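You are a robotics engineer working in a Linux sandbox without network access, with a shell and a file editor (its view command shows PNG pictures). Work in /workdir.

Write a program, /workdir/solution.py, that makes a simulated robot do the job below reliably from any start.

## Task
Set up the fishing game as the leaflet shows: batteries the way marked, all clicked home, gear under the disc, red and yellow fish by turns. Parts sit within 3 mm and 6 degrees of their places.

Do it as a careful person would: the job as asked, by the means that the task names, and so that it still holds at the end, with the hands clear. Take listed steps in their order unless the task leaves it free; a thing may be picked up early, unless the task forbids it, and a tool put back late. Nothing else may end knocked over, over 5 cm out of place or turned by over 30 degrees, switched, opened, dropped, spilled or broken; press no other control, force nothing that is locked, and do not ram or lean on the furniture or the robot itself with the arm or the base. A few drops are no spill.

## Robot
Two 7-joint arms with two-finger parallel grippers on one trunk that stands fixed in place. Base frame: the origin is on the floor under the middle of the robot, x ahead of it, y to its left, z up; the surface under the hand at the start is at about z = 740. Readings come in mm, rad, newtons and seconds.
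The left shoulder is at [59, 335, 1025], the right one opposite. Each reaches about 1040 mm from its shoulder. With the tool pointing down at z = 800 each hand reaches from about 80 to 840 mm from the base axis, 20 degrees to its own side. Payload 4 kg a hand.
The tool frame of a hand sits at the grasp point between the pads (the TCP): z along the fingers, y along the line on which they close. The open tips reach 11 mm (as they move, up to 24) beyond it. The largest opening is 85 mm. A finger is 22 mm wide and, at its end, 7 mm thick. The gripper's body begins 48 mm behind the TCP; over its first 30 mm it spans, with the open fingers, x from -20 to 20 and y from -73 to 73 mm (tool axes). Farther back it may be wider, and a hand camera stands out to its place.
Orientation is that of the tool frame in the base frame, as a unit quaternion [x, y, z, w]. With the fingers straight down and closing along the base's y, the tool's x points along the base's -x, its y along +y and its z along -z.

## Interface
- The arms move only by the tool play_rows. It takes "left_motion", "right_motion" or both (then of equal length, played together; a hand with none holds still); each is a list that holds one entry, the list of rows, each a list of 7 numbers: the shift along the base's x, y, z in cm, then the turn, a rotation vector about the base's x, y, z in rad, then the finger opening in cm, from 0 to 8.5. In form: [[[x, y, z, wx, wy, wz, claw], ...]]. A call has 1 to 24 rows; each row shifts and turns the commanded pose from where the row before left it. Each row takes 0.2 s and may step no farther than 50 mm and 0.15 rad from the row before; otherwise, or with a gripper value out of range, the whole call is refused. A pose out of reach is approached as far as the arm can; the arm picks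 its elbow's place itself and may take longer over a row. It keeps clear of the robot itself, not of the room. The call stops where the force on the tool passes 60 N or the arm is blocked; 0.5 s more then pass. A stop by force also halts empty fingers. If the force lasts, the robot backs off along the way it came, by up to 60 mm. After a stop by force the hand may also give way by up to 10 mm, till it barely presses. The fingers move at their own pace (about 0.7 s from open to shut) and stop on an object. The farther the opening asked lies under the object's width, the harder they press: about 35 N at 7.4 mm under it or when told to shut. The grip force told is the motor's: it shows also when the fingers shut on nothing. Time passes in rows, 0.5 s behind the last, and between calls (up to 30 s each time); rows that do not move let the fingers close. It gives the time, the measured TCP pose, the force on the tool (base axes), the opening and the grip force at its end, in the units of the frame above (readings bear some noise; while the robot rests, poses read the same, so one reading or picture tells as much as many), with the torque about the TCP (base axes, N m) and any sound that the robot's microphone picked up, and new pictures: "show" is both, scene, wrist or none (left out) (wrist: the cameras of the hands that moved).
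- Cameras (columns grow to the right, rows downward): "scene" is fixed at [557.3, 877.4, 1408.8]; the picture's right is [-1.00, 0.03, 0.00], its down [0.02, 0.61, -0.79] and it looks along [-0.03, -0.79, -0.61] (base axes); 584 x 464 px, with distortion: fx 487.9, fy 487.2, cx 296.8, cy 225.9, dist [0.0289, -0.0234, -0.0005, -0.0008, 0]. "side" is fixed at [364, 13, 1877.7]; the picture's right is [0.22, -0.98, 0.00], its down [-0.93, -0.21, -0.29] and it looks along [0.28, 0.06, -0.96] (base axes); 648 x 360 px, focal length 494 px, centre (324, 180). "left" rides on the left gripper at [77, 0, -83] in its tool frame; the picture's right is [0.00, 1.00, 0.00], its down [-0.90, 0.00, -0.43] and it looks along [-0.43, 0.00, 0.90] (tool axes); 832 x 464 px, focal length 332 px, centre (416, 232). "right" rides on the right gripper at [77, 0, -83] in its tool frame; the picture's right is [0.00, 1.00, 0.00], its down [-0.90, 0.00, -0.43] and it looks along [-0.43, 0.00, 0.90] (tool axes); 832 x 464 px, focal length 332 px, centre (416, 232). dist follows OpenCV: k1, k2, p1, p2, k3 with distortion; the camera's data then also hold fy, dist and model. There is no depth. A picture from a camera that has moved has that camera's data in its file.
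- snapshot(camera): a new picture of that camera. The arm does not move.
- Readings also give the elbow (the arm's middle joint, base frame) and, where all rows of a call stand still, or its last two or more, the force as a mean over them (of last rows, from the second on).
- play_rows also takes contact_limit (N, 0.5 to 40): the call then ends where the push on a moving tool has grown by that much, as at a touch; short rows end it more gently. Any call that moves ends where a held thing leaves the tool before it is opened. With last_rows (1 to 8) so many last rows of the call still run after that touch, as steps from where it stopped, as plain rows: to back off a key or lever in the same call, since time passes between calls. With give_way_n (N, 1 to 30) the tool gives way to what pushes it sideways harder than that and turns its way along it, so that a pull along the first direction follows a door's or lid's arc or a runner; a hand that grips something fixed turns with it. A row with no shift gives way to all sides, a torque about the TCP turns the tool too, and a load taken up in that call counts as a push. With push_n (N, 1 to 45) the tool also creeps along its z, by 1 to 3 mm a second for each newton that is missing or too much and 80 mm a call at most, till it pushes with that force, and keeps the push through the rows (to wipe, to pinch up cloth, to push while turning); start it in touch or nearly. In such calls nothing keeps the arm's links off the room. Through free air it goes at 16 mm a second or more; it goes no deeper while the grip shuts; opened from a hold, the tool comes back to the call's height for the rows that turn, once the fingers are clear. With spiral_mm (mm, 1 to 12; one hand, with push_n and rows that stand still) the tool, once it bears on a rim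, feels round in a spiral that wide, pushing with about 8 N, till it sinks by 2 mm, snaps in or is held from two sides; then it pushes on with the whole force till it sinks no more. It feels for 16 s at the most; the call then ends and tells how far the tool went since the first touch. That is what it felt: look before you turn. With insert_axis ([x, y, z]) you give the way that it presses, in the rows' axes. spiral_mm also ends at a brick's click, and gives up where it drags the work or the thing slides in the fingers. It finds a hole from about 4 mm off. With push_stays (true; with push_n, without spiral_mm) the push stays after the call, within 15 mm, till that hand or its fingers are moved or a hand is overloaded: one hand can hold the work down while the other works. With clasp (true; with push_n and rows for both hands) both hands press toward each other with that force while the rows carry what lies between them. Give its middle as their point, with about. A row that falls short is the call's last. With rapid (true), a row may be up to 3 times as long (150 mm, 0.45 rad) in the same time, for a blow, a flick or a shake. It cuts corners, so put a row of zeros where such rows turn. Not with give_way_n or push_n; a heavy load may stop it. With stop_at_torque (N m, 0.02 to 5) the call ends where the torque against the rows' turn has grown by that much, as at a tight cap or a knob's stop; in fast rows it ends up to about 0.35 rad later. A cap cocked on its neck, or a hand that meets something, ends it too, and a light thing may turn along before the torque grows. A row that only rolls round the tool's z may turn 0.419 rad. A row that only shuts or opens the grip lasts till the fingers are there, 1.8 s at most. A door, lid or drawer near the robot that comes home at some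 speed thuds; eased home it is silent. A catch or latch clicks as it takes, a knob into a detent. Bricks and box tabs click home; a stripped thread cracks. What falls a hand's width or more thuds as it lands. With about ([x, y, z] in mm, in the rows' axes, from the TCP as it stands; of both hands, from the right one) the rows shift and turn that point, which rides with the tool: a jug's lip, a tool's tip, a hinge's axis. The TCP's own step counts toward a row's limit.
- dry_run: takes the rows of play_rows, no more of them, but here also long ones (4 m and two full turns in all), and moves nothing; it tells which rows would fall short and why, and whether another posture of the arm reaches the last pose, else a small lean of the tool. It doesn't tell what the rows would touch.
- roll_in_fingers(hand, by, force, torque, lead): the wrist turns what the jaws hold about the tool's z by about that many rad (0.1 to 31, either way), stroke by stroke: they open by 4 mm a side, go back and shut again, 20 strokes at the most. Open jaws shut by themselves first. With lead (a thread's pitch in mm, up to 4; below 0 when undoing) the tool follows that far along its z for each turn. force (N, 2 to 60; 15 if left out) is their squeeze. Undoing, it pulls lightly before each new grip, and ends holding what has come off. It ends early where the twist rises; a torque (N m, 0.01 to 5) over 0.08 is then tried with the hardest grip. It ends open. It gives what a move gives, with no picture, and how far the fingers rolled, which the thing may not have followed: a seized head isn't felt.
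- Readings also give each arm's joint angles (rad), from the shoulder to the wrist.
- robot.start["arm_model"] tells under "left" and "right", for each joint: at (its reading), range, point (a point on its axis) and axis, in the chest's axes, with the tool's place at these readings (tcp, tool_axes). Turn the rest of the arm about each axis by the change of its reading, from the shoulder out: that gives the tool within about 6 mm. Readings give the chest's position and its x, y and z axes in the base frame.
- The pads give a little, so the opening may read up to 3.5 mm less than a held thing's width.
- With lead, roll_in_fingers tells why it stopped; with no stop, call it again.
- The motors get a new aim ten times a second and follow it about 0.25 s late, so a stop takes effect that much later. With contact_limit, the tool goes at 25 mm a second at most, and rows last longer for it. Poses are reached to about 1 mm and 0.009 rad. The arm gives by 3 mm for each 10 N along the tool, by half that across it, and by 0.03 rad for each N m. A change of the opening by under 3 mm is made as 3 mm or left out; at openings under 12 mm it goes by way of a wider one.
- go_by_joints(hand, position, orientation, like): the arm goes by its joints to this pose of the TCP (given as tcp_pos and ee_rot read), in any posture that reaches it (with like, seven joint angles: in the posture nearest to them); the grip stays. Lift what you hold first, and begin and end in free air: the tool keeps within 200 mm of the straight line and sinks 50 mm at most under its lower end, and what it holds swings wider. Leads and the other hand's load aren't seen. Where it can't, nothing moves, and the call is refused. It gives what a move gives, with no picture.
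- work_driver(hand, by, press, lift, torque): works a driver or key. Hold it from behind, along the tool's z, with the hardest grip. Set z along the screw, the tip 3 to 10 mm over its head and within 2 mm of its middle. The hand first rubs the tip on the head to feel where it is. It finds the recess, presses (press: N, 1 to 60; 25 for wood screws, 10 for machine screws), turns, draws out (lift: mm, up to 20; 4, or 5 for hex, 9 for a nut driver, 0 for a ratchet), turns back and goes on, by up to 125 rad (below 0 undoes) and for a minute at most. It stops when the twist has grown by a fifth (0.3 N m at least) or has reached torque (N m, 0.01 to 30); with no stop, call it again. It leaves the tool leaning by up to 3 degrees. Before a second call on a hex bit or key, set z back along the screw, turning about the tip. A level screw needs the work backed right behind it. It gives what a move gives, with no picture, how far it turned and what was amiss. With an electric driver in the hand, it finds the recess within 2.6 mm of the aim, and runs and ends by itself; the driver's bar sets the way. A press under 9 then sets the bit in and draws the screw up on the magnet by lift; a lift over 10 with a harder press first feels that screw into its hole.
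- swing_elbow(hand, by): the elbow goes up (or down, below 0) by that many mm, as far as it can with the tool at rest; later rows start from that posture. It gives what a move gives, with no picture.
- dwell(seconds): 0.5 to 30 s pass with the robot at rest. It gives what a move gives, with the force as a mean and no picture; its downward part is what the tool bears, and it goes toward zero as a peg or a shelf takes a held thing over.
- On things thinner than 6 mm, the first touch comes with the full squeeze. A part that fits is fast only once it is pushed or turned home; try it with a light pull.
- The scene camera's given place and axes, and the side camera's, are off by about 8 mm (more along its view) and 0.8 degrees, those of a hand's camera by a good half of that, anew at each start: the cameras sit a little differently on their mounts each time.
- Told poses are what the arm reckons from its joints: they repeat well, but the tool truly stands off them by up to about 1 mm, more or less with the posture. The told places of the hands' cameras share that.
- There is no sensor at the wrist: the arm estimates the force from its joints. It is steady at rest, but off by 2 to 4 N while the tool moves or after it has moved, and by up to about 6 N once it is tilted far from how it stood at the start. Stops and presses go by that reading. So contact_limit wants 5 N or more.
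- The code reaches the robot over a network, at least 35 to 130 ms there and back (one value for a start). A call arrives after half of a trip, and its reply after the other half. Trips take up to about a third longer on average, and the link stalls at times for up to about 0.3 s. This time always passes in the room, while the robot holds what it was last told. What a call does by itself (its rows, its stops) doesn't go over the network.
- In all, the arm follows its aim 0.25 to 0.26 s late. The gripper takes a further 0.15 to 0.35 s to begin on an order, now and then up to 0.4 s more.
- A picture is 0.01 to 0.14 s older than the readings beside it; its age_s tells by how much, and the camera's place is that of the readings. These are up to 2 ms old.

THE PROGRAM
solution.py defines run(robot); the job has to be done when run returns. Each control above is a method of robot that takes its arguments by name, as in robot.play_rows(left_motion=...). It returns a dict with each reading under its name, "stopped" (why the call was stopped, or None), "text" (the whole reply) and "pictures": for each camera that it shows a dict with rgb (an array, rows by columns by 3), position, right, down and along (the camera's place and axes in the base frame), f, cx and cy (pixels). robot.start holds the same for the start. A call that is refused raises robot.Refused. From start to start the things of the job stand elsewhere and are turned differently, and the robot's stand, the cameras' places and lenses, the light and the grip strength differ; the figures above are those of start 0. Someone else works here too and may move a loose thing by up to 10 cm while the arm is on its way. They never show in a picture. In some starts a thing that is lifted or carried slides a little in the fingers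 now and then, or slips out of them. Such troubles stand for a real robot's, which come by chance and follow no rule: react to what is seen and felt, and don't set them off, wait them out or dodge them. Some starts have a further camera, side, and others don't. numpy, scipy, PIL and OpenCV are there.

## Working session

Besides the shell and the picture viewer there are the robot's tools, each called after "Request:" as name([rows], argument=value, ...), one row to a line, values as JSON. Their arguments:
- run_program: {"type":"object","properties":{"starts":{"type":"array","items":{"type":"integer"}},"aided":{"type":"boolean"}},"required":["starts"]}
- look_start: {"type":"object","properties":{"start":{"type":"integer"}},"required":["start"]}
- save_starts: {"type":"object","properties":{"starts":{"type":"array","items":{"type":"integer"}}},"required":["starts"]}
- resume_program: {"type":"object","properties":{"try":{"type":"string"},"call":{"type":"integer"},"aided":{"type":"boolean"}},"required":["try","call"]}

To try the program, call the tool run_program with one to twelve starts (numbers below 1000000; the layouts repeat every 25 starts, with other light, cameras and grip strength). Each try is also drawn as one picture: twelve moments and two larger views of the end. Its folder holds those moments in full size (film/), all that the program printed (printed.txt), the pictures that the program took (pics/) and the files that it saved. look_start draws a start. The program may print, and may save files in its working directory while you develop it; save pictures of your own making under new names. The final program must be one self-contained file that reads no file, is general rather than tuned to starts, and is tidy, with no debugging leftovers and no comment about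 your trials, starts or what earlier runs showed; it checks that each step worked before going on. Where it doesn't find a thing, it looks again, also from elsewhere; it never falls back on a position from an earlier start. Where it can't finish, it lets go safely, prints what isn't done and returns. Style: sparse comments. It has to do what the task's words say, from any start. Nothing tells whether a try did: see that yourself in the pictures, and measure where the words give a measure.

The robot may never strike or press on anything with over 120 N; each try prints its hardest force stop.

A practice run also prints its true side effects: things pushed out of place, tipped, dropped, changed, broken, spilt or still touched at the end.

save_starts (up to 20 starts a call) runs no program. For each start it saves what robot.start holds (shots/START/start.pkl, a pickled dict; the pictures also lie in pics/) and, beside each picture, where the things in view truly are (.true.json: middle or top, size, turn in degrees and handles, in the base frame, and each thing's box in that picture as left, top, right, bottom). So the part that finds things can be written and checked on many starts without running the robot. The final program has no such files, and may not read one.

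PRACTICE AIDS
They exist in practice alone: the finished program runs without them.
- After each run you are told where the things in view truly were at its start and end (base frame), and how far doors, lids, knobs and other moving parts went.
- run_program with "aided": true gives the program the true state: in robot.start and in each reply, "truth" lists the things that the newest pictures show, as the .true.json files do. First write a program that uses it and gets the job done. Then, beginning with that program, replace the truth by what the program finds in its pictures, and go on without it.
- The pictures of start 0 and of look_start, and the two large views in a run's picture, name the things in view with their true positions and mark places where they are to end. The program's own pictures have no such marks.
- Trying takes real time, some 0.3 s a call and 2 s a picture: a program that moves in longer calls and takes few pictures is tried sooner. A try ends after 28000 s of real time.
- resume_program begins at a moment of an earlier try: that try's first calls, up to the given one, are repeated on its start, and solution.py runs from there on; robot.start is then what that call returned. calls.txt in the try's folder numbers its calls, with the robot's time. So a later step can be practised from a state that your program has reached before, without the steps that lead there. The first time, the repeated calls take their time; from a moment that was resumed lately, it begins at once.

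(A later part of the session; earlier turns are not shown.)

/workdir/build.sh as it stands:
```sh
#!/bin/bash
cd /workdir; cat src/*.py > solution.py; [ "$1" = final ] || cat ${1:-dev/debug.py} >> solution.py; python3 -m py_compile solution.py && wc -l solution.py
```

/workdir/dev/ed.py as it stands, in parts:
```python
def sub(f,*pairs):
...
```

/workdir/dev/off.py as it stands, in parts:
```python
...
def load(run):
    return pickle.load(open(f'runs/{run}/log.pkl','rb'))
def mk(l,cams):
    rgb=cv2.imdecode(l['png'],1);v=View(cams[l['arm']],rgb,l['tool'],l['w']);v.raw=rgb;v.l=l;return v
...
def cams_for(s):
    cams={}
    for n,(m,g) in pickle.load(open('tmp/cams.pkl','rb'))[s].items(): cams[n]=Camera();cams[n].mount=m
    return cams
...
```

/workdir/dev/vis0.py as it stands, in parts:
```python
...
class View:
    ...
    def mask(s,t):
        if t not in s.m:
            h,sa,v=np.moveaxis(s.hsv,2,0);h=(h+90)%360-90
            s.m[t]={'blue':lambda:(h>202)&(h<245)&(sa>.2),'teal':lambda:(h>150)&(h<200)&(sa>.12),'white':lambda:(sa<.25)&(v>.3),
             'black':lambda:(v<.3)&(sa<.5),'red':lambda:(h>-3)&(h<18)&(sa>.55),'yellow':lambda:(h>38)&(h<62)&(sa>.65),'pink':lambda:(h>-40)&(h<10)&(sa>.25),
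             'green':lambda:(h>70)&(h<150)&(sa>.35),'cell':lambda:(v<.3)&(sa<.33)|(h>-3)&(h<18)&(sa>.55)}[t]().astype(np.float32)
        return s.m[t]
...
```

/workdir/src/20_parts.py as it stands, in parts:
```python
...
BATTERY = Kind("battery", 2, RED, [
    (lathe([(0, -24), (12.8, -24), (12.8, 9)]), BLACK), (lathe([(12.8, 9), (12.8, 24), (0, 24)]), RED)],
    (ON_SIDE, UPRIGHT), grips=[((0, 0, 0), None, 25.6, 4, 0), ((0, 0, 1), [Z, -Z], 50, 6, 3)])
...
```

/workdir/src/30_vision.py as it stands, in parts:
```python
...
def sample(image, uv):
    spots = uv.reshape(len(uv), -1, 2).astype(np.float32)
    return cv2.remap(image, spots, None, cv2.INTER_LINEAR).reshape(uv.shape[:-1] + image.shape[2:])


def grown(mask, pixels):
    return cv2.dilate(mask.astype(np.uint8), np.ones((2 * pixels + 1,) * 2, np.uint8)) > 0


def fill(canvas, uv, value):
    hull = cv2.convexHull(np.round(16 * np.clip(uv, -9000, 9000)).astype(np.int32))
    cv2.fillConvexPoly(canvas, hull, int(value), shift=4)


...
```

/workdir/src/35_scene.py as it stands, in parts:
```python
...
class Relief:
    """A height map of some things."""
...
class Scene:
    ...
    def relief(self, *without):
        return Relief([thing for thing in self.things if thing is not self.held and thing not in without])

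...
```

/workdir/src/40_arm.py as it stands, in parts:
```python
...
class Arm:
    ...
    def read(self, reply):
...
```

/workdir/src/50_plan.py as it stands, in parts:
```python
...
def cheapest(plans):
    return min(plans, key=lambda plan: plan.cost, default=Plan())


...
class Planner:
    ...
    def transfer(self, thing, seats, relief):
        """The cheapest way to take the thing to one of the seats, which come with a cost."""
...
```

```bash
cd /workdir && cat src/40* src/50*
```

```text
# ---------------------------------------------------------------- arms

UPPER_ARM, FOREARM, HAND = 420.8, 314.3, 309.5


class Trouble(Exception):
    """A step did not go as planned."""


class Missing(Exception):
    """The job cannot go on."""


class Arm:
    def __init__(self, robot, name):
        self.robot, self.name = robot, name
        self.side = 1 if name == "left" else -1
        start = robot.start
        self.shoulder = np.add(start["chest position"], [59, 335 * self.side, 0])
        self.clicked = False
        self.read(start)
        self.aim = self.pose
        self.opening = min(self.width, 85)
        self.camera = Camera()
        self.home = pointing_down((350, 500 * self.side, 1000), 90 * self.side)

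    def read(self, reply):
        def value(key):
            return np.array(reply[f"{self.name}_{key}"], float)
        self.pose = frame(value("tcp_pos"), Rotation.from_quat(value("ee_rot")).as_matrix())
        self.force, self.width = value("contact_force"), float(value("width"))
        self.joints, self.elbow = np.degrees(value("joint angles")), value("elbow")
        self.clicked |= any(line.startswith("heard") and ("snap" in line or "click" in line)
                            for line in reply.get("text", "").split("\n"))
        self.reply = reply

    def picture(self):
        return self.camera, self.reply["pictures"][self.name]["rgb"], self.pose, self.width

    def posture(self, pose):
        """Stretch, the three wrist angles and the elbow's place, with the elbow at its highest."""
        line = pose[:3, 3] - HAND * pose[:3, 2] - self.shoulder
        stretch = norm(line)
        along = min((UPPER_ARM ** 2 - FOREARM ** 2 + stretch ** 2) / (2 * stretch), UPPER_ARM)
        hinge = unit(np.cross(Z, line))
        elbow = along * unit(line) + np.sqrt(UPPER_ARM ** 2 - along ** 2) * np.cross(unit(line), hinge)
        forearm = unit(line - elbow)
        bend = unit(np.cross(forearm, pose[:3, 2]))
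        return (stretch, angle_about(hinge, bend, forearm), angle_between(forearm, pose[:3, 2]),
                angle_about(bend, -pose[:3, 1], pose[:3, 2]), self.shoulder + elbow)

    def strain(self, pose):
        """0 for an easy pose, more near the joints' ends, infinite beyond them."""
        stretch, twist, bend, roll, _ = self.posture(pose)
        near = np.array([(stretch - 685) / 40, (300 - stretch) / 45, (abs(twist) - 45) / 35,
                         (bend - 95) / 17, (32 - bend) / 20, (abs(roll) - 140) / 25])
        return np.inf if near.max() > 1 else float((np.maximum(near, 0) ** 2).sum())

    def eased(self, pose):
        """The pose, leaning just enough for the wrist to be within reach."""
        axis = unit(np.cross(pose[:3, 3] - self.shoulder, Z))
        for _ in range(40):
            stretch, _, bend, _, _ = self.posture(pose)
            if stretch < 726 and bend < 113:
                break
            pose = turned_about(pose, axis, pose[:3, 3])
        return pose

    def split(self, pose):
        """The tool's lean, the wrist's bearing from the shoulder and the tool's yaw against it."""
        lean = swing(-Z, pose[:3, 2])
        bearing = heading(pose[:3, 3] - HAND * pose[:3, 2] - self.shoulder)
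        return lean, bearing, wrap(heading(turn(-lean) @ pose[:3, 0]) - bearing)

    def path(self, goals, step=40):
        """Poses, one a row, through the goals; the wrist turns the way that its last joint allows."""
        poses, start = [], self.aim
        lean, bearing, yaw = self.split(start)
        joint = -self.side * (self.joints[6] + self.joints[4] * np.cos(np.radians(self.joints[5])))
        yaw = bearing + joint + wrap(yaw - joint)
        for goal in goals:
            new_lean, bearing, new_yaw = self.split(goal)
            if norm(turn_of(goal[:3, :3] @ start[:3, :3].T)) < 10 and norm(goal[:2, 3] - start[:2, 3]) < 30:
                new_yaw = yaw + wrap(bearing + new_yaw - yaw)
            else:
                roll = -self.posture(goal)[3]
                new_yaw = bearing + roll + wrap(new_yaw - roll)
            shift = goal[:3, 3] - start[:3, 3]
            rows = int(max(norm(shift) / step, np.hypot(new_yaw - yaw, norm(new_lean - lean)) / 7.5)) + 1
            for part in np.arange(1, rows + 1) / rows:
                upright = pointing_down(start[:3, 3] + part * shift, yaw + part * (new_yaw - yaw) + 180)
                poses.append(turned_about(upright, lean + part * (new_lean - lean), upright[:3, 3]))
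            start, lean, yaw = goal, new_lean, new_yaw
        return poses

    def play(self, poses, show="none", **options):
        """Plays the poses as rows and tells whether they all ran."""
        for first in range(0, len(poses), 24):
            rows = []
            for pose in poses[first:first + 24]:
                spin = np.radians(turn_of(pose[:3, :3] @ self.aim[:3, :3].T))
                row = [*(pose[:3, 3] - self.aim[:3, 3]) / 10, *spin, self.opening / 10]
                rows.append([round(float(value), 5) for value in row])
                self.aim = pose
            last = first + 24 >= len(poses)
            self.read(self.robot.play_rows(**{f"{self.name}_motion": [rows]}, show=show if last else "none", **options))
            if self.reply["stopped"] or "out of reach" in self.reply["text"]:
                self.aim = self.pose
                return False
        return True

    def move(self, *goals, step=40, rest=0, **options):
        poses = self.path(goals, step)
        done = self.play(poses + poses[-1:] * rest, **options)
        if done and norm(self.force) < 6:
            lag = self.pose[:3, 3] - self.aim[:3, 3]
            spin = turn_of(self.pose[:3, :3] @ self.aim[:3, :3].T)
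            share = 1 if norm(lag) > 2 or norm(spin) > 1.2 else 0.3
            self.aim = frame(self.aim[:3, 3] + share * lag, turn(share * spin) @ self.aim[:3, :3])
        return done

    def set_fingers(self, opening, **options):
        self.opening = float(np.clip(opening, 0, 85))
        return self.play([self.aim] * 3, **options)

    def raise_elbow(self):
        if norm(self.elbow - self.posture(self.pose)[4]) > 110:
            self.read(self.robot.swing_elbow(hand=self.name, by=200))


# ---------------------------------------------------------------- planning

HOVER = 55
PITCHES = (0, 10, -10, 20, -20, 30, -30, 40, 50, 60)


@dataclass(eq=False)
class Seat:
    """Where a part goes. It enters from depth above; free is the cost of any other turn about its z."""
    kind: Kind
    carrier: Thing
    place: np.ndarray
    depth: float = 0
    free: float = 0
    clicks: bool = False
    release: float = 0
    part: Thing = None

    @property
    def pose(self):
        return self.carrier.pose @ self.place if self.carrier else self.place

    def goals(self, hold):
        """Cost and pose of each way to let go of a part that has the pose hold in the hand."""
        spins = [(0, spin) for spin in range(0, 360, self.kind.period)]
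        level = 90 - heading(hold[1])
        if abs(self.place[2, 2]) < 0.5:
            spins = [(0, level), (0, level + 180)] if self.kind.round else spins
        elif self.free < np.inf:
            spins += [(self.free, level + spin) for spin in range(0, 360, 20)]
        pose = shifted(self.pose, self.release * Z)
        return [(cost, pose @ flat(0, 0, 0, spin)) for cost, spin in spins]


@dataclass
class Plan:
    cost: float = np.inf
    arm: Arm = None
    thing: Thing = None
    hold: np.ndarray = None
    width: float = 0
    seat: Seat = None
    goal: np.ndarray = None


def cheapest(plans):
    return min(plans, key=lambda plan: plan.cost, default=Plan())


def gape(width):
    return min(round(width + 13), 85)


def grasps(thing):
    """Cost, the thing's pose in the hand and the width of each way to take hold of it."""
    up = thing.pose[2, :3]
    for point, directions, width, depth, cost in thing.kind.grips:
        start = heading(up) if abs(up[2]) < 0.97 else 0
        for across in directions or [np.r_[polar(1, start + angle), 0] for angle in range(0, 360, 15)]:
            roll = abs(across @ up)
            for pitch in PITCHES if roll < 0.55 else ():
                along = turn(across * pitch) @ unit(across * (across @ up) - up)
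                axes = np.column_stack([np.cross(across, along), across, along])
                tool = frame(point - axes @ (np.clip(-pitch / 6, -4, 4), 0, tip_reach(width) - depth), axes)
                lowest = ((apply(tool, fingers(width)[0]) - point) @ up).min()
                yield (cost + 5 * roll + abs(pitch) / 40 + (pitch / 40) ** 2,
                       inverse(shifted(tool, -up * (lowest + depth))), width)


def fits_hand(kind, hold, width):
    x, y, z = apply(hold, kind.skin[::3]).T
    squeezed = (abs(x) < 11.5) & (z < tip_reach(width) - 3) & (abs(y) > width / 2 + 1.5)
    return not (squeezed | (abs(x) < 26) & (z < -44) | (z < -72)).any()


class Planner:
    def __init__(self, scene, arms):
        self.scene, self.arms = scene, arms
        self.failed = []

    def cost(self, arm, tool, opening, relief, load=np.zeros((0, 3))):
        """What it costs the arm to come down to a pose and to leave it upward."""
        cost = arm.strain(tool)
        if cost == np.inf or any(norm(other.home[:2, 3] - tool[:2, 3]) < 270 for other in self.arms if other is not arm):
            return np.inf
        tips, wrist = apply(tool, np.vstack(fingers(opening))), apply(tool, WRIST)
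        if relief.overlap(tips, 2) > 0 or relief.overlap(wrist, 8) > -4 or wrist[:, 1].min() < min(-660, tool[1, 3] - 80):
            return np.inf
        cost += sum(price for points, margin, price in
                    ((tips, 5, 1), (tips, 10, 0.2), (wrist, 14, 1.5), (wrist, 20, 0.5), (wrist, 30, 0.2))
                    if relief.overlap(points, margin) > 0)
        cost += sum(3 for other, pose in self.failed if other is arm and norm(pose[:2, 3] - tool[:2, 3]) < 15
                    and norm(turn_of(pose[:3, :3] @ tool[:3, :3].T)) < 25)
        rise = max(relief.overlap(np.vstack([tips, wrist, apply(tool, load)]), 20) + 10, HOVER)
        return cost + 0.5 * arm.strain(shifted(tool, rise * Z))

    def placing(self, arm, thing, hold, width, seat, relief, limit=np.inf):
        best = Plan(limit)
        load = apply(hold, thing.kind.hull)
        for cost, goal in seat.goals(hold):
            tool = goal @ inverse(hold)
            cost += norm(turn_of(tool[:3, :3] @ hold[:3, :3] @ thing.pose[:3, :3].T)) / 900
            if seat.kind is DISC and seat.carrier:
                cost += max(-tool[:3, 0] @ seat.carrier.pose[:3, 0], 0) * 2
            if cost < best.cost and tool[2, 2] < -0.35:
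                cost += self.cost(arm, tool, round(width + 4), relief, load)
                best = cheapest([best, Plan(cost, arm, thing, hold, width, seat, goal)])
        return best if best.arm else Plan()

    def transfer(self, thing, seats, relief):
        """The cheapest way to take the thing to one of the seats, which come with a cost."""
        picks = []
        for cost, hold, width in grasps(thing):
            tool = thing.pose @ inverse(hold)
            for arm in self.arms:
                way = norm(tool[:2, 3] - arm.pose[:2, 3]) + 2 * norm(turn_of(tool[:3, :3] @ arm.pose[:3, :3].T))
                picks.append((cost + min(way / 100, 0.4) + way / 5000, arm, hold, width, tool))
        best = Plan()
        for cost, arm, hold, width, tool in sorted(picks, key=first):
            if cost < best.cost:
                cost += self.cost(arm, tool, gape(width), relief, apply(hold, thing.kind.hull))
            if cost < best.cost and fits_hand(thing.kind, hold, width):
                for extra, seat in seats:
                    plan = self.placing(arm, thing, hold, width, seat, relief, best.cost - cost - extra)
                    plan.cost += cost + extra
                    best = cheapest([best, plan])
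        return best

    def spots(self, thing, rest, relief):
        """A few seats on the bare table, within easy reach and well away from other things."""
        places = box(380, 720, -400, 400, TABLE, TABLE, 15)
        room = int(thing.kind.radius) + 12
        costs = (np.where(relief.heights(places, room) > TABLE, np.inf, 0)
                 + (relief.heights(places, room + 24) > TABLE) + 2 * (relief.heights(places, 120) > TABLE + 90)
                 + norm(places - (520, 0, TABLE)) / 300 + norm(places - thing.middle) / 1000)
        seats = []
        while len(seats) < (4 if thing.kind.round and abs(rest[2, 2]) > 0.9 else 24) and costs.min() < np.inf:
            place = places[costs.argmin()]
            for yaw in range(0, 360, 360 if thing.kind.round and abs(rest[2, 2]) > 0.9 else 45):
                seats.append((costs.min(), Seat(thing.kind, None, thing.kind.resting(turn(Z * yaw) @ rest, place, TABLE))))
            costs[norm(places - place) < 130] = np.inf
        return seats

    def choose(self, things, seat):
        """A plan that takes one of the things to the seat, or first to a better spot on the table."""
        reliefs = {thing: self.scene.relief(thing, *self.scene.of(BATTERY) and [
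            other for other in self.scene.seated if other.kind is BATTERY]) for thing in things}
        best = cheapest(self.transfer(thing, [(0, seat)], reliefs[thing]) for thing in things)
        for thing, relief in reliefs.items():
            for rank, rest in enumerate(thing.kind.rests):
                if best.cost > 6 + 8 * rank:
                    spots = [(cost + 3 + min(self.transfer(Thing(thing.kind, spot.pose), [(0, seat)], relief).cost,
                                             20 + 10 * rank), spot) for cost, spot in self.spots(thing, rest, relief)]
                    best = cheapest([best, self.transfer(thing, sorted(spots, key=first), relief)])
        return best
```

```bash
cd /workdir && cat src/60*
```

```text
# ---------------------------------------------------------------- the job

def close_to(a, b, distance, angle):
    return norm(a[:3, 3] - b[:3, 3]) < distance and norm(turn_of(a[:3, :3] @ b[:3, :3].T)) < angle


class Job:
    def __init__(self, robot):
        self.arms = [Arm(robot, "left"), Arm(robot, "right")]
        self.scene = Scene()
        self.planner = Planner(self.scene, self.arms)
        self.arm, self.view = self.arms[1], None

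    # ---- moving and looking

    def go(self, *poses, look=False, **options):
        if look:
            options.update(rest=2, show="wrist")
        if not self.arm.move(*poses, **options):
            self.check_hold()
            self.planner.failed.append((self.arm, poses[-1]))
            raise Trouble(f"the {self.arm.name} arm stopped short")
        self.check_hold()
        if look:
            self.view = View(*self.arm.picture())
            if self.scene.held:
                self.see_held()
            self.scene.notice(self.view)

    def check_hold(self):
        if self.scene.held and self.arm.width < self.arm.opening + 2:
            kind = self.scene.held.kind
            self.scene.things.remove(self.scene.held)
            self.scene.held = None
            raise Trouble(f"the {kind.name} is not in the hand")

    def travel(self, goal, look=True):
        """Goes to the goal, or to a pose above it, well over everything near the way."""
        arm, relief = self.arm, self.scene.relief()
        body = np.vstack([WRIST[::2], *fingers(round(arm.opening))])
        if self.scene.held:
            body = np.vstack([body, apply(self.scene.held.place, self.scene.held.kind.hull)])
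        poses = [arm.aim] + arm.path([goal], 29)
        for _ in range(2):
            needs = np.array([pose[2, 3] + max(relief.overlap(apply(pose, body), 100) + 18, 0) for pose in poses])
            tops = np.minimum(np.maximum.accumulate(needs), np.maximum.accumulate(needs[::-1])[::-1])
            poses = [arm.eased(shifted(pose, (top - pose[2, 3]) * Z)) for pose, top in zip(poses, tops)]
        self.go(*self.column(arm.aim, poses[0][2, 3]), *poses, look=look)
        arm.raise_elbow()

    def column(self, foot, top):
        """Poses straight up from the foot to the height top."""
        return [self.arm.eased(shifted(foot, rise * Z)) for rise in spaced(0, top - foot[2, 3], 35)]

    def come_down(self, goal):
        self.go(*self.column(goal, self.arm.aim[2, 3])[::-1], look=True)

    def over(self, goal):
        """Whether the hand is in the column over the goal."""
        return close_to(self.arm.eased(shifted(goal, (self.arm.aim[2, 3] - goal[2, 3]) * Z)), self.arm.aim, 8, 12)

    def use(self, arm):
        if arm is not self.arm:
            self.travel(self.arm.home, look=False)
            self.arm = arm

    def look_at(self, place, yaw, height=200):
        """A look at a place on the table; the yaw counts from the shoulder's bearing."""
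        if not self.scene.held:
            self.use(min(self.arms, key=lambda arm: norm(place - arm.shoulder[:2]) - 130 * (arm is self.arm)))
        away = place - self.arm.shoulder[:2]
        place = self.arm.shoulder[:2] + unit(away) * np.clip(norm(away), 330, 760)
        place[1] = np.clip(place[1], -480 if self.arm.side < 0 else -220, 480 if self.arm.side > 0 else 220)
        self.travel(self.arm.eased(pointing_down((*place, TABLE + height), heading(away) + self.arm.side * yaw)))

    def find(self, kind):
        """Looks near the hand, then all over the table, till a loose thing of the kind is known."""
        here = self.arm.pose[:2, 3]
        spots = sorted((np.array((x, y)) for x in (420, 720) for y in (-430, -140, 140, 430)),
                       key=lambda spot: norm(spot - here))
        looks = [(here, 180), (here, 70), (here, 290)] + [(spot, yaw) for yaw in (180, 70) for spot in spots]
        for place, yaw in looks:
            if self.scene.loose(kind):
                break
            self.look_at(place, yaw, 250)
        if not self.scene.loose(kind):
            raise Missing(f"no {kind.name} is to be seen")
        return self.scene.loose(kind)

    # ---- first looks

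    def snap(self, pose):
        self.go(pose, rest=2, show="wrist")
        return self.arm.picture()

    def calibrate_arm(self, shots):
        arm = self.arm
        for x, y in ((580, 230), (520, 60), (620, -60), (450, 200)):
            shots.append(self.snap(arm.eased(pointing_down((x, y * arm.side, 1020), -90 * arm.side))))
            view = View(*shots[-1])
            match, base = rough_base(view, BASE, view.clear)
            if match < 0.55:
                continue
            for yaw in (-90 * arm.side, 90 * arm.side):
                away = apply(base, BASE.middle)[:2] - polar(10, yaw) - arm.shoulder[:2]
                place = arm.shoulder[:2] + unit(away) * min(norm(away), 660)
                shots.append(self.snap(pointing_down((*place, 935), yaw)))
            views = [View(*shot) for shot in shots[-3:]]
            match, base = max((rough_base(view, BASE, view.clear) for view in views), key=first)
            calibrate(arm.camera, views, base)
            if arm.camera.calibrated:
                return
        raise Missing("the base is not to be seen")

    def survey(self):
        shots = [arm.picture() for arm in self.arms]
        for shot in shots:
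            View(*shot)
        for self.arm in self.arms:
            shots.append(self.snap(pointing_down((580, 360 * self.arm.side, 1020), 90 * self.arm.side)))
        self.go(self.arm.home)
        for self.arm in self.arms:
            self.calibrate_arm(shots)
            if self.arm is self.arms[0]:
                self.go(self.arm.home)
        views = [View(*shot) for shot in shots]
        self.scene.things += find_leaflet(views)
        for view in views:
            self.scene.notice(view)

    def read_mark(self, y):
        """The heading, on the base, of the red plus end of the battery that is drawn in a bay."""
        base = self.scene.base
        for yaw in (None, 180, 90, 270):
            self.find(BASE)
            if yaw:
                self.look_at(apply(base.pose, (132, y, 0))[:2], yaw, 170)
                self.find(BASE)
            ends = [apply(base.pose, box(x - 4, x + 4, y - 5, y + 5, 20, 20, 1)) for x in (140, 124)]
            outer, inner = ((sample(base.view.tones, np.round(base.view.project(end))) & RED > 0).mean() for end in ends)
            if abs(outer - inner) > 0.3:
                return 0 if outer > inner else 180
        raise Missing("the marks in the battery bays cannot be read")

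    # ---- taking

    def see_held(self, spread=None):
        """Measures how the part lies between the fingers."""
        thing, view = self.scene.held, self.view
        axes, known = view.tool[:3, :3], thing.place
        sights = [(view, thing.kind.pieces, self.scene.clear_for(view, thing), 1)]
        slide = thing.refit(sights, (5, 0.3, 4, 0.5, 10, 0.5), (16, 10, 5, 3, 2), axes)
        thing.slide = slide
        if abs(slide[2]) < 2 and abs(slide[4]) < 3:
            thing.place = known
            thing.tight = thing.refit(sights, (3, 0.3, 0.2, 0.3, 0.7, 0.5), (10, 5, 3, 2), axes)
        if thing.kind.marks is not None:
            thing.spin(view, sights[0][2], 20)
            thing.refit(sights, (1, 0.3, 0.1, 0.1, 0.1, 3), (3, 2), axes)
        del view.depth[thing]

    def approach(self, seat):
        """Brings a hand over a part for the seat, till a close look bears the plan out."""
        thing = None
        for _ in range(10):
            self.find(BASE)
            things = self.find(seat.kind)
            plan = self.planner.choose([thing] if thing in things else things, seat)
            if not plan.arm:
                self.look_at(things[0].middle[:2], np.random.uniform(60, 300), 150)
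                continue
            thing = plan.thing
            hover = shifted(thing.pose @ inverse(plan.hold), HOVER * Z)
            self.use(plan.arm)
            self.arm.opening = gape(plan.width)
            if not self.over(hover):
                self.travel(hover)
            elif abs(self.arm.aim[2, 3] - hover[2, 3]) > 15:
                self.come_down(hover)
            elif thing.view is self.view:
                return plan
            else:
                self.planner.failed.append((self.arm, hover))
        raise Trouble(f"no hand can take the {seat.kind.name}")

    def take(self, plan):
        arm, thing = self.arm, plan.thing
        tool = thing.pose @ inverse(plan.hold)
        self.go(shifted(tool, (arm.aim[2, 3] - tool[2, 3]) * Z), shifted(tool, 35 * Z), step=20, rest=2)
        if not arm.move(tool, step=5, rest=1, contact_limit=8):
            if arm.pose[2, 3] > tool[2, 3] + 2.5:
                self.planner.failed.append((arm, tool))
                raise Trouble(f"the fingers met something above the {thing.kind.name}")
            self.go(shifted(arm.aim, 1.5 * Z))
        arm.set_fingers(plan.width - 9)
        if abs(arm.width - plan.width) > 3.5:
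            self.planner.failed.append((arm, tool))
            raise Trouble(f"the fingers did not close on the {thing.kind.name}")
        thing.attach(arm)
        thing.place[1, 3] = plan.hold[1, 3]
        self.scene.held, arm.clicked = thing, False
        self.go(arm.aim, look=True)
        self.go(shifted(arm.aim, 36 * Z), step=9)

    # ---- putting

    def line_up(self, plan):
        """Brings the held part over its seat; gives the plan as the last close look has it."""
        seat, thing, arm = plan.seat, plan.thing, self.arm
        for _ in range(8):
            if seat.carrier:
                self.find(BASE)
                if seat.carrier.kind is DISC:
                    self.scene.follow(self.view, seat.carrier)
            relief = self.scene.relief(*[other for other in self.scene.seated if other.kind is BATTERY])
            plan = self.planner.placing(arm, thing, thing.place, plan.width, seat, relief)
            if not plan.arm:
                break
            hover = shifted(plan.goal @ inverse(thing.place), (seat.depth + 14) * Z)
            if not self.over(hover):
                self.travel(hover)
            elif abs(arm.aim[2, 3] - hover[2, 3]) > 8:
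                self.come_down(hover)
            elif not seat.carrier or seat.carrier.view is self.view:
                return plan
            else:
                self.planner.failed.append((arm, hover))
        raise Trouble(f"the {seat.kind.name} cannot be lined up as it is held")

    def put(self, plan):
        """Lowers the part into its seat and lets go; where it stands on a rim, tries again beside."""
        arm, seat, thing = self.arm, plan.seat, plan.thing
        for offset in (0 * X, 0 * X, X, -X, Y, -Y):
            plan = self.line_up(plan)
            tool = plan.goal @ inverse(thing.place)
            tool = shifted(tool, 1.3 * turn(Z * heading(tool[:3, 0])) @ offset)
            entry = shifted(tool, (seat.depth + 4) * Z)
            self.go(shifted(tool, (arm.aim[2, 3] - tool[2, 3]) * Z), entry, step=8, rest=2)
            arm.aim = arm.pose
            arm.move(entry, entry, shifted(tool, (0 if seat.release else -4) * Z), step=2.5, rest=1, contact_limit=7)
            self.check_hold()
            short = arm.pose[2, 3] - tool[2, 3]
            self.short = short
            if short < (3.5 if seat.carrier else 8):
                break
            self.go(shifted(tool, (seat.depth + 14) * Z), step=8, look=True)
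        else:
            raise Trouble(f"the {seat.kind.name} does not go in")
        self.let_go()
        if seat.carrier:
            thing.pose = shifted(plan.goal, (min(seat.release, 9) - seat.release) * Z)
            thing.attach(seat.carrier)
            self.scene.seated.append(thing)
            seat.part = thing
        self.go(shifted(arm.aim, 15 * Z), step=5)
        self.go(shifted(tool, HOVER * Z), step=15, look=True)

    def let_go(self):
        self.scene.held.attach(None)
        self.scene.held = None
        self.arm.set_fingers(self.arm.width + (4 if self.arm.width > 13 else 10))

    def in_place(self, seat):
        part = seat.part
        expected = part.place
        found = self.scene.follow(self.view, part)
        off = norm(apply(part.place, part.kind.middle) - apply(expected, part.kind.middle))
        part.off = found, off
        return found and off < 3

    def press(self, seat, force):
        """Presses the part home with shut fingers."""
        relief = self.scene.relief()
        middle = apply(seat.pose, seat.kind.middle)
        top = np.r_[middle[:2], apply(seat.pose, seat.kind.hull)[:, 2].max()]
        start = (min(seat.release, 9) + 7) * Z
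        options = []
        for arm in self.arms:
            for yaw in range(0, 360, 30):
                for pitch in PITCHES:
                    tool = pointing_down(top, heading(self.scene.base.pose[:, 0]) + yaw) @ frame(axes=turn(Y * pitch))
                    tool = tool @ frame((8.2 * np.sign(pitch), 0, -tip_reach(0)))
                    cost = abs(pitch) / 20 + abs(wrap(yaw, 180)) / 90 + 0.5 * (arm is not self.arm)
                    cost += norm(turn_of(tool[:3, :3] @ arm.pose[:3, :3].T)) / 100
                    options.append((cost + self.planner.cost(arm, shifted(tool, start), 0, relief), arm, tool))
        cost, arm, tool = min(options, key=first)
        if cost == np.inf:
            raise Trouble(f"no hand can press the {seat.kind.name}")
        self.use(arm)
        arm.opening = 0
        on_base = inverse(self.scene.base.pose) @ tool
        if not self.over(tool):
            self.travel(shifted(tool, HOVER * Z))
            tool = self.scene.base.pose @ on_base
            if not self.scene.loose(BASE) or not self.over(tool):
                raise Trouble("the base has moved")
        self.go(*self.column(shifted(tool, start), arm.aim[2, 3])[::-1], step=12, rest=3)
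        arm.move(shifted(tool, -(6 + 0.7 * force) * Z), step=2.5, contact_limit=force)
        short = arm.pose[2, 3] - tool[2, 3]
        self.short = short
        self.go(shifted(arm.aim, 20 * Z), step=10)
        if short < 2.5:
            seat.part.pose = shifted(seat.part.pose, (middle[2] - seat.part.middle[2]) * Z)
        arm.opening = 40
        self.go(shifted(tool, HOVER * Z), look=True)
        return short < 2.5

    def recover(self):
        """Sets down what the hand still holds, frees the hand and looks again."""
        arm, thing = self.arm, self.scene.held
        if thing:
            relief = self.scene.relief()
            plans = []
            for rank, rest in enumerate(thing.kind.rests):
                for cost, spot in self.planner.spots(thing, rest, relief):
                    plans.append(self.planner.placing(arm, thing, thing.place, arm.width, spot, relief))
                    plans[-1].cost += cost + 5 * rank
            if not cheapest(plans).arm:
                raise Trouble(f"there is no place for the {thing.kind.name}")
            self.put(cheapest(plans))
        else:
            if arm.width > arm.opening + 2:
                arm.set_fingers(arm.width + 8)
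            self.travel(arm.eased(shifted(arm.aim, max(TABLE + 170 - arm.aim[2, 3], 0) * Z)))

    def fill(self, seat):
        if not seat.part:
            plan = self.approach(seat)
            self.take(plan)
            self.put(plan)
            seat.home = not seat.clicks or self.arm.clicked
            if not seat.part:
                return False
            if not self.in_place(seat) and not self.arm.clicked:
                self.scene.seated.remove(seat.part)
                self.scene.things.remove(seat.part)
                seat.part = None
                raise Trouble(f"the {seat.kind.name} does not sit in its place")
        for force in (22, 32):
            if not seat.home:
                self.arm.clicked = False
                seat.home = self.press(seat, force) and (self.arm.clicked or force > 30)
        return seat.home

    def fit_part(self, seat):
        upset = None
        for _ in range(10):
            try:
                if upset:
                    self.recover()
                    upset = None
                if self.fill(seat):
                    return seat.part
            except Trouble as trouble:
                upset = trouble
                print(f"Trying again: {trouble}.")
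        raise Missing(f"the {seat.kind.name} could not be fitted")

    def assemble(self):
        self.survey()
        base = self.scene.base
        for y, release in ((15, 9.3), (-15, 14)):
            place = flat(132, y, 32.8, self.read_mark(y)) @ frame((-0.7, 0, 0), ON_SIDE)
            self.fit_part(Seat(BATTERY, base, place, 8, clicks=True, release=release))
        self.fit_part(Seat(COVER, base, flat(132, 0, 28), 18, np.inf, clicks=True))
        self.fit_part(Seat(GEAR, base, flat(58, 0, 20), 11, np.inf))
        disc = self.fit_part(Seat(DISC, base, flat(0, 0, 23), 42, 2))
        self.fit_part(Seat(CAP, base, flat(0, 0, 64), 9, clicks=True))
        yaw = heading(disc.place[:, 0])
        disc.place = disc.place @ flat(0, 0, 0, wrap(yaw, 60) - yaw)
        for kind, pockets in ((RED_FISH, POCKETS[::2]), (YELLOW_FISH, POCKETS[1::2])):
            for at in pockets:
                self.fit_part(Seat(kind, disc, flat(*at, 12), 15, 2))
        for at in SOCKETS:
            self.fit_part(Seat(ROD, base, flat(*at, 20), 30, 2))
        self.travel(self.arm.home, look=False)


def run(robot):
    try:
        Job(robot).assemble()
    except (Missing, Trouble) as problem:
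        print(f"Not done: {problem}.")
```

```bash
cd /workdir && cat dev/debug.py dev/track.py dev/ed.py dev/off.py dev/sheet.py
```

```text
import pickle, time, traceback
_run = run
def run(robot):
    np.set_printoptions(precision=1, suppress=True, linewidth=250)
    LOG = []; out = open('out.txt', 'w'); S = dict(t=0, job=None, truth=None); CALLS = []
    NAMES = {'fishing game base': BASE, 'drive gear': GEAR, 'pond disc': DISC, 'red toy fish': RED_FISH, 'yellow toy fish': YELLOW_FISH, 'toy fishing rod': ROD, 'round battery': BATTERY, 'battery cover': COVER, 'hub cap': CAP, 'parts holder': HOLDER}
    def P(*a): print(f"{S['t']:.0f}s p{len(LOG) - 1} c{len(CALLS)}", *a, file=out, flush=True)
    def pp(T): return f"{T[:3, 3]} yaw {wrap(heading(T[:3, 1]) - 90):.0f} tilt {angle_between(T[:3, 2], Z * np.sign(T[2, 2] + .3)):.0f}"
    def tr(th):
        c = [t for t in S['truth'] or [] if NAMES.get(t['name']) is th.kind]
        if not c: return ''
        t = min(c, key=lambda t: norm(t['centre'] - th.middle)); return f"TRUE d{th.middle - t['centre']} yaw {t['yaw']} tilt {t['tilt']}"
    def pack(r):
        d = {k: v for k, v in r.items() if k not in ('pictures', 'arm_model')}
        d['text'] = '\n'.join(l for l in r.get('text', '').split('\n') if 'heard' in l or 'reach' in l)
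        d['pictures'] = {}
        for n in ('left', 'right'):
            if n in r.get('pictures', {}):
                d['pictures'][n] = len(LOG); S['truth'] = r.get('truth')
                LOG.append(dict(tag=f"{r['time_s']:.0f}s", arm=n, png=cv2.imencode('.png', r['pictures'][n]['rgb'])[1], tool=frame(r[n + '_tcp_pos'], Rotation.from_quat(r[n + '_ee_rot']).as_matrix()), w=r[n + '_width'], truth=r.get('truth')))
        return d
    class R:
        start = robot.start; Refused = robot.Refused
        def __getattr__(s, name):
            def f(**k):
                r = getattr(robot, name)(**k); S['t'] = r['time_s']; CALLS.append((name, k, pack(r)))
                if name != 'play_rows': P(name, k)
                if CALLS[-1][2]['text']: P('   TEXT', CALLS[-1][2]['text'][:260])
                if r['stopped'] and 'as was asked' not in r['stopped']: P('   STOP', r['stopped'][:200])
                return r
            return f
    START = pack(robot.start)
    def hook(cls, name, after):
        f = getattr(cls, name)
        def g(s, *a, **k):
            t = time.process_time()
            try: r = f(s, *a, **k)
            except Trouble as e:
                if not hasattr(e, 'told'): e.told = 1; P('TROUBLE in', name, e, pp(s.arm.pose), 'w', s.arm.width)
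                raise
            after(s, r, time.process_time() - t, *a); return r
        setattr(cls, name, g)
    hook(Planner, 'choose', lambda s, r, t, *a: P('  plan', a[1].kind.name, f'{r.cost:.1f} ({t:.1f}s)', *([r.arm.name, 'w', r.width, pp(r.thing.pose @ inverse(r.hold)), '->', 'seat' if r.seat.carrier else 'TABLE', pp(r.goal @ inverse(r.hold)), '| thing', pp(r.thing.pose), tr(r.thing)] if r.arm else [pp(x.pose) for x in a[0]])))
    hook(Job, 'take', lambda s, r, t, *a: P(' took w', s.arm.width))
    hook(Job, 'see_held', lambda s, r, t, *a: P('   held', getattr(s.scene.held, 'slide', ''), getattr(s.scene.held, 'tight', ''), pp(s.scene.held.pose), tr(s.scene.held)))
    hook(Job, 'line_up', lambda s, r, t, *a: P('  lined', f'{r.cost:.1f}', np.round(getattr(s.scene.base, 'match', 0), 2).tolist(), pp(s.scene.base.pose), tr(s.scene.base)))
    hook(Job, 'put', lambda s, r, t, *a: P(' put', a[0].thing.kind.name, f"short {getattr(s, 'short', 0):.1f}", tr(a[0].thing)))
    hook(Job, 'press', lambda s, r, t, *a: P(' press', r, f"short {getattr(s, 'short', 0):.1f}", tr(a[0].part)))
    hook(Job, 'in_place', lambda s, r, t, *a: P(' in_place', r, getattr(a[0].part, 'off', ''), pp(a[0].part.pose)))
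    hook(Job, 'calibrate_arm', lambda s, r, t, *a: P('calibrated', s.arm.name, s.arm.camera.mount[:3, 3]))
    for n in ('approach', 'fill', 'recover'): hook(Job, n, lambda *a: None)
    hook(Job, 'fit_part', lambda s, r, t, *a: P('DONE', a[0].kind.name, f'cpu {t:.0f}'))
    notice = Scene.notice
    def noticed(s, view):
        before = list(s.things); notice(s, view)
        m = [f"-{t.kind.name}{t.middle.round()}" for t in before if t not in s.things] + [f"+{t.kind.name}{t.middle.round()}t{angle_between(t.pose[:3, 2], Z):.0f}" for t in s.things if t not in before]
        if m: P('   scene', *m)
        for l in LOG:
            if np.allclose(l['tool'], view.tool) and 'things' not in l: l['things'] = [(t.kind.name, t.pose) for t in s.things]; l['mount'] = view.camera.mount; l['gain'] = view.camera.gain
    Scene.notice = noticed
    try: _run(R())
    except Exception: P(traceback.format_exc()); print('CRASH', traceback.format_exc()[-300:])
    finally:
        P('END'); pickle.dump(LOG, open('log.pkl', 'wb')); pickle.dump((START, CALLS), open('calls.pkl', 'wb'))
exec(open('dev/off.py').read())
ims=[]
for s in map(int,sys.argv[1:]):
    L=load(f'007_start{s}');cams=cams_for(s);S=Scene()
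    V=[mk(l,cams) for l in L];S.things+=find_leaflet([v for v in V if v.l['tag'] in('start','in','base','out')])
    print('START',s,S.things[0].pose[:2,3])
    for i,v in enumerate(V):
        before=list(S.things);t=time.time();S.notice(v);t=time.time()-t;msg=[]
        for th in before:
            if th not in S.things:
                e=err(th,v.l['truth']);ok=e and norm(e[0])<8 and e[1]<15
                msg.append(f"{'LOST' if ok else '-'}{th.kind.name}")
                if ok: ims.append(overlay(v,[(th.kind.pieces,th.pose)],2,[*v.project(th.middle),120,120]))
        for th in S.things:
            if th.view is v:
                e=err(th,v.l['truth']);bad=not e or norm(e[0])>3.5 or e[1]>5 or (not th.kind.round and abs(wrap(e[2],180))>3)
                if bad and th not in before: ims.append(overlay(v,[(th.kind.pieces,th.pose)],2,[*v.project(th.middle),120,120]))
                if bad or NAMES.get(v.l['tag']) is th.kind and norm(th.middle[:2]-v.tool[:2,3])<15: msg.append(f"{'BAD ' if bad else ''}{th.kind.name}{np.round(th.match,2) if th not in before else ''} {e and (e[0].round(1).tolist(),round(e[1]),round(e[2]))}")
        if msg: print(i,v.l['tag'][:6],round(t,1),len(S.things),'; '.join(msg))
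    print('yaws',[(t.kind.name[:5],round(err(t,L[1]['truth'])[2])) for t in S.things if t.kind.marks is not None])
    print('missing',[(k.name,len(S.of(k))) for k in KINDS if len(S.of(k))!=k.count])
if ims: sheet(ims[:35])
def sub(f,*pairs):
    f=__import__('glob').glob(f'src/{f}*')[0];s=open(f).read()
    for p in pairs:
        if len(p)==3:
            a=s.index(p[0]);b=s.index(p[1],a) if p[1] else len(s);s=s[:a]+p[2]+s[b:]
        else:
            assert s.count(p[0])==1,(s.count(p[0]),p[0]);s=s.replace(*p)
    open(f,'w').write(s)
import sys,pickle,glob,time
sys.path.insert(0,'.')
for f in sorted(glob.glob('src/*.py')): exec(compile(open(f).read(),f,'exec'))
np.set_printoptions(precision=2,suppress=True,linewidth=200)
PAL=np.array([[90,90,90],[40,90,150],[255,255,255],[0,0,0],[0,0,255],[200,100,255],[0,230,255],[0,200,0],[200,200,0],[255,60,0],[128,0,128],[160,160,160]],np.uint8)
def load(run):
    return pickle.load(open(f'runs/{run}/log.pkl','rb'))
def mk(l,cams):
    rgb=cv2.imdecode(l['png'],1);v=View(cams[l['arm']],rgb,l['tool'],l['w']);v.raw=rgb;v.l=l;return v
NAMES={'fishing game base':BASE,'drive gear':GEAR,'pond disc':DISC,'red toy fish':RED_FISH,'yellow toy fish':YELLOW_FISH,'toy fishing rod':ROD,'round battery':BATTERY,'battery cover':COVER,'hub cap':CAP,'parts holder':HOLDER}
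def true_pose(t):
    k=NAMES[t['name']];P=flat(*t['centre'][:2],t['foot_top_z'][0],t['yaw'])
    if k is BASE: P=P@flat(-42,0,0)
    if k is ROD: P=P@flat(0,2.5,0)
    if k is BATTERY: P=flat(*t['centre'],t['yaw'])@frame((-1,0,0),ON_SIDE)
    return k,P
def overlay(v,items,sc=2,crop=None,reach=3):
    im=cv2.resize(v.raw,None,fx=sc,fy=sc,interpolation=cv2.INTER_CUBIC)[...,::-1].copy()
    for pieces,pose,*c in items:
        clear=c[0] if c else v.clear
        for p,t in pieces:
            if t==ANY: cv2.polylines(im,[cv2.convexHull(np.round(np.clip((v.project(apply(pose,p))+.5)*sc-.5,-9000,9000)).astype(np.int32))],True,(255,0,255),1)
        for uv,col in((v.outline(pieces,pose,clear)[1],(0,255,0)),(v.edges(pieces,pose,clear,reach)[1],(255,255,255))):
            for p in np.round((uv+.5)*sc-.5).astype(int):
                if 0<=p[0]<im.shape[1] and 0<=p[1]<im.shape[0]: im[p[1],p[0]]=col
    if crop is not None: im=cv2.getRectSubPix(im,(int(crop[2]*sc),int(crop[3]*sc)),(float(crop[0]*sc),float(crop[1]*sc)))
    return im
def sheet(ims,c=None,out='tmp/a.png'):
    h,w=max(i.shape[0] for i in ims),max(i.shape[1] for i in ims);c=c or max(1,min(len(ims),1750//w))
    ims=[cv2.copyMakeBorder(i,0,h-i.shape[0],0,w-i.shape[1],0) for i in ims]
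    while len(ims)%c: ims.append(ims[0]*0)
    cv2.imwrite(out,np.vstack([np.hstack(ims[i:i+c]) for i in range(0,len(ims),c)]))
def cams_for(s):
    cams={}
    for n,(m,g) in pickle.load(open('tmp/cams.pkl','rb'))[s].items(): cams[n]=Camera();cams[n].mount=m
    return cams
def err(th,truth):
    c=[true_pose(t)[1] for t in truth if NAMES.get(t['name']) is th.kind]
    if not c: return None
    P=min(c,key=lambda P:norm(apply(P,th.kind.middle)-th.middle))
    return th.middle-apply(P,th.kind.middle),angle_between(P[:3,2],th.pose[:3,2]),wrap(angle_about(P[:3,0],th.pose[:3,0],P[:3,2]),th.kind.period)
import sys,pickle,cv2,numpy as np
L=pickle.load(open(f'runs/{sys.argv[1]}/log.pkl','rb'))
sc=float(sys.argv[2]);crop=[int(a) for a in sys.argv[3].split(',')] if sys.argv[3]!='-' else [0,0,832,464]
idx=[int(a) for a in sys.argv[4:]] or range(len(L))
ims=[]
for i in idx:
    l=L[i];im=cv2.imdecode(l['png'],1)[crop[1]:crop[3],crop[0]:crop[2],::-1];im=cv2.resize(im,None,fx=sc,fy=sc,interpolation=cv2.INTER_AREA if sc<1 else cv2.INTER_CUBIC).copy()
    cv2.putText(im,f"{i} {l['arm']} {l['tag']}",(5,15),0,.5,(0,0,255),1);ims.append(im)
c=max(1,min(len(ims),int(1700//ims[0].shape[1])))
while len(ims)%c: ims.append(ims[0]*0)
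cv2.imwrite('tmp/a.png',np.vstack([np.hstack(ims[i:i+c]) for i in range(0,len(ims),c)]))
```

```bash
cd /workdir && cat > tmp/t.py <<'E'
exec(open('dev/off.py').read())
a=np.random.randint(0,2000,(464,832)).astype(np.uint16)
M=np.c_[0.7*np.eye(2),(-30.3,20.1)]
b=cv2.warpAffine(a,M,(100,90),flags=cv2.INTER_NEAREST);c=cv2.warpAffine(a.astype(np.float32),M,(100,90),flags=cv2.INTER_NEAREST)
print((b!=c).mean())
uv=np.round(np.random.rand(100,3,2)*400)
print((sample(a,uv)!=a[uv[...,1].astype(int),uv[...,0].astype(int)]).mean())
cv=np.zeros((50,50),np.uint16);fill(cv,np.array([[3,3],[30,3],[30,30.]]),1024);print(np.unique(cv))
L=load('007_start7');cams=cams_for(7);v=mk(L[0],cams);print(v.tones.dtype,np.unique(v.tones),v.clear.mean())
print(grown(cv,2).sum())
E
python3 tmp/t.py
```

```text
0.0
0.0
[   0 1024]
uint16 [  0   1   2   4   6   8  16  20  24  32  64 128 130 132 134 256] 1.0
0
```

```bash
cd /workdir && cat > tmp/e.py <<'E'
exec(open('dev/ed.py').read())
sub('30',("cv2.dilate(mask.astype(np.uint8), np.ones((2 * pixels","cv2.dilate(np.uint8(mask > 0), np.ones((2 * pixels"))
sub('50',("    part: Thing = None\n","    part: Thing = None\n    home: bool = False\n"),
("        reliefs = {thing","        best = cheapest(self.transfer(thing, [(0","        reliefs = {thing: self.scene.relief(thing) for thing in things}\n"))
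sub('35',("        return Relief([thing for thing in self.things if thing is not self.held and thing not in without])",
"""        without += (self.held, *[thing for thing in self.seated if thing.kind is BATTERY])
        return Relief([thing for thing in self.things if thing not in without])"""))
sub('60',("self.scene.relief(*[other for other in self.scene.seated if other.kind is BATTERY])","self.scene.relief()"))
E
python3 tmp/e.py; python3 dev/track.py 7 20 13 | grep -E 'LOST|BAD|missing|START' | cut -c1-200; ./build.sh
```

```text
START 7 [869. 106.]
0 start 3.0 17 BAD battery[0.8  0.97] ([2.2, 3.4, -0.2], 0, 0); BAD rod0 ([0.8, 3.8, -0.1], 0, 23)
missing []
START 20 [845. -17.]
0 start 3.0 13 BAD cover[0.97 0.86] ([1.1, -4.1, -0.0], 0, 1); BAD red fish[0.86 0.84] ([-2.4, -3.2, -0.0], 0, 107); BAD yellow fish[0.77 1.  ] ([-2.1, -2.9, 0.0], 0, -1); BAD gear[0.96 0.95] ([-0.1, 
15 toy fi 0.2 17 BAD rod ([-12.4, 1.1, 0.1], 0, 150)
missing []
START 13 [ 869. -119.]
0 start 2.8 13 BAD cover[0.91 0.57] ([10.6, 2.6, 0.0], 0, -78)
missing []
1516 solution.py
```

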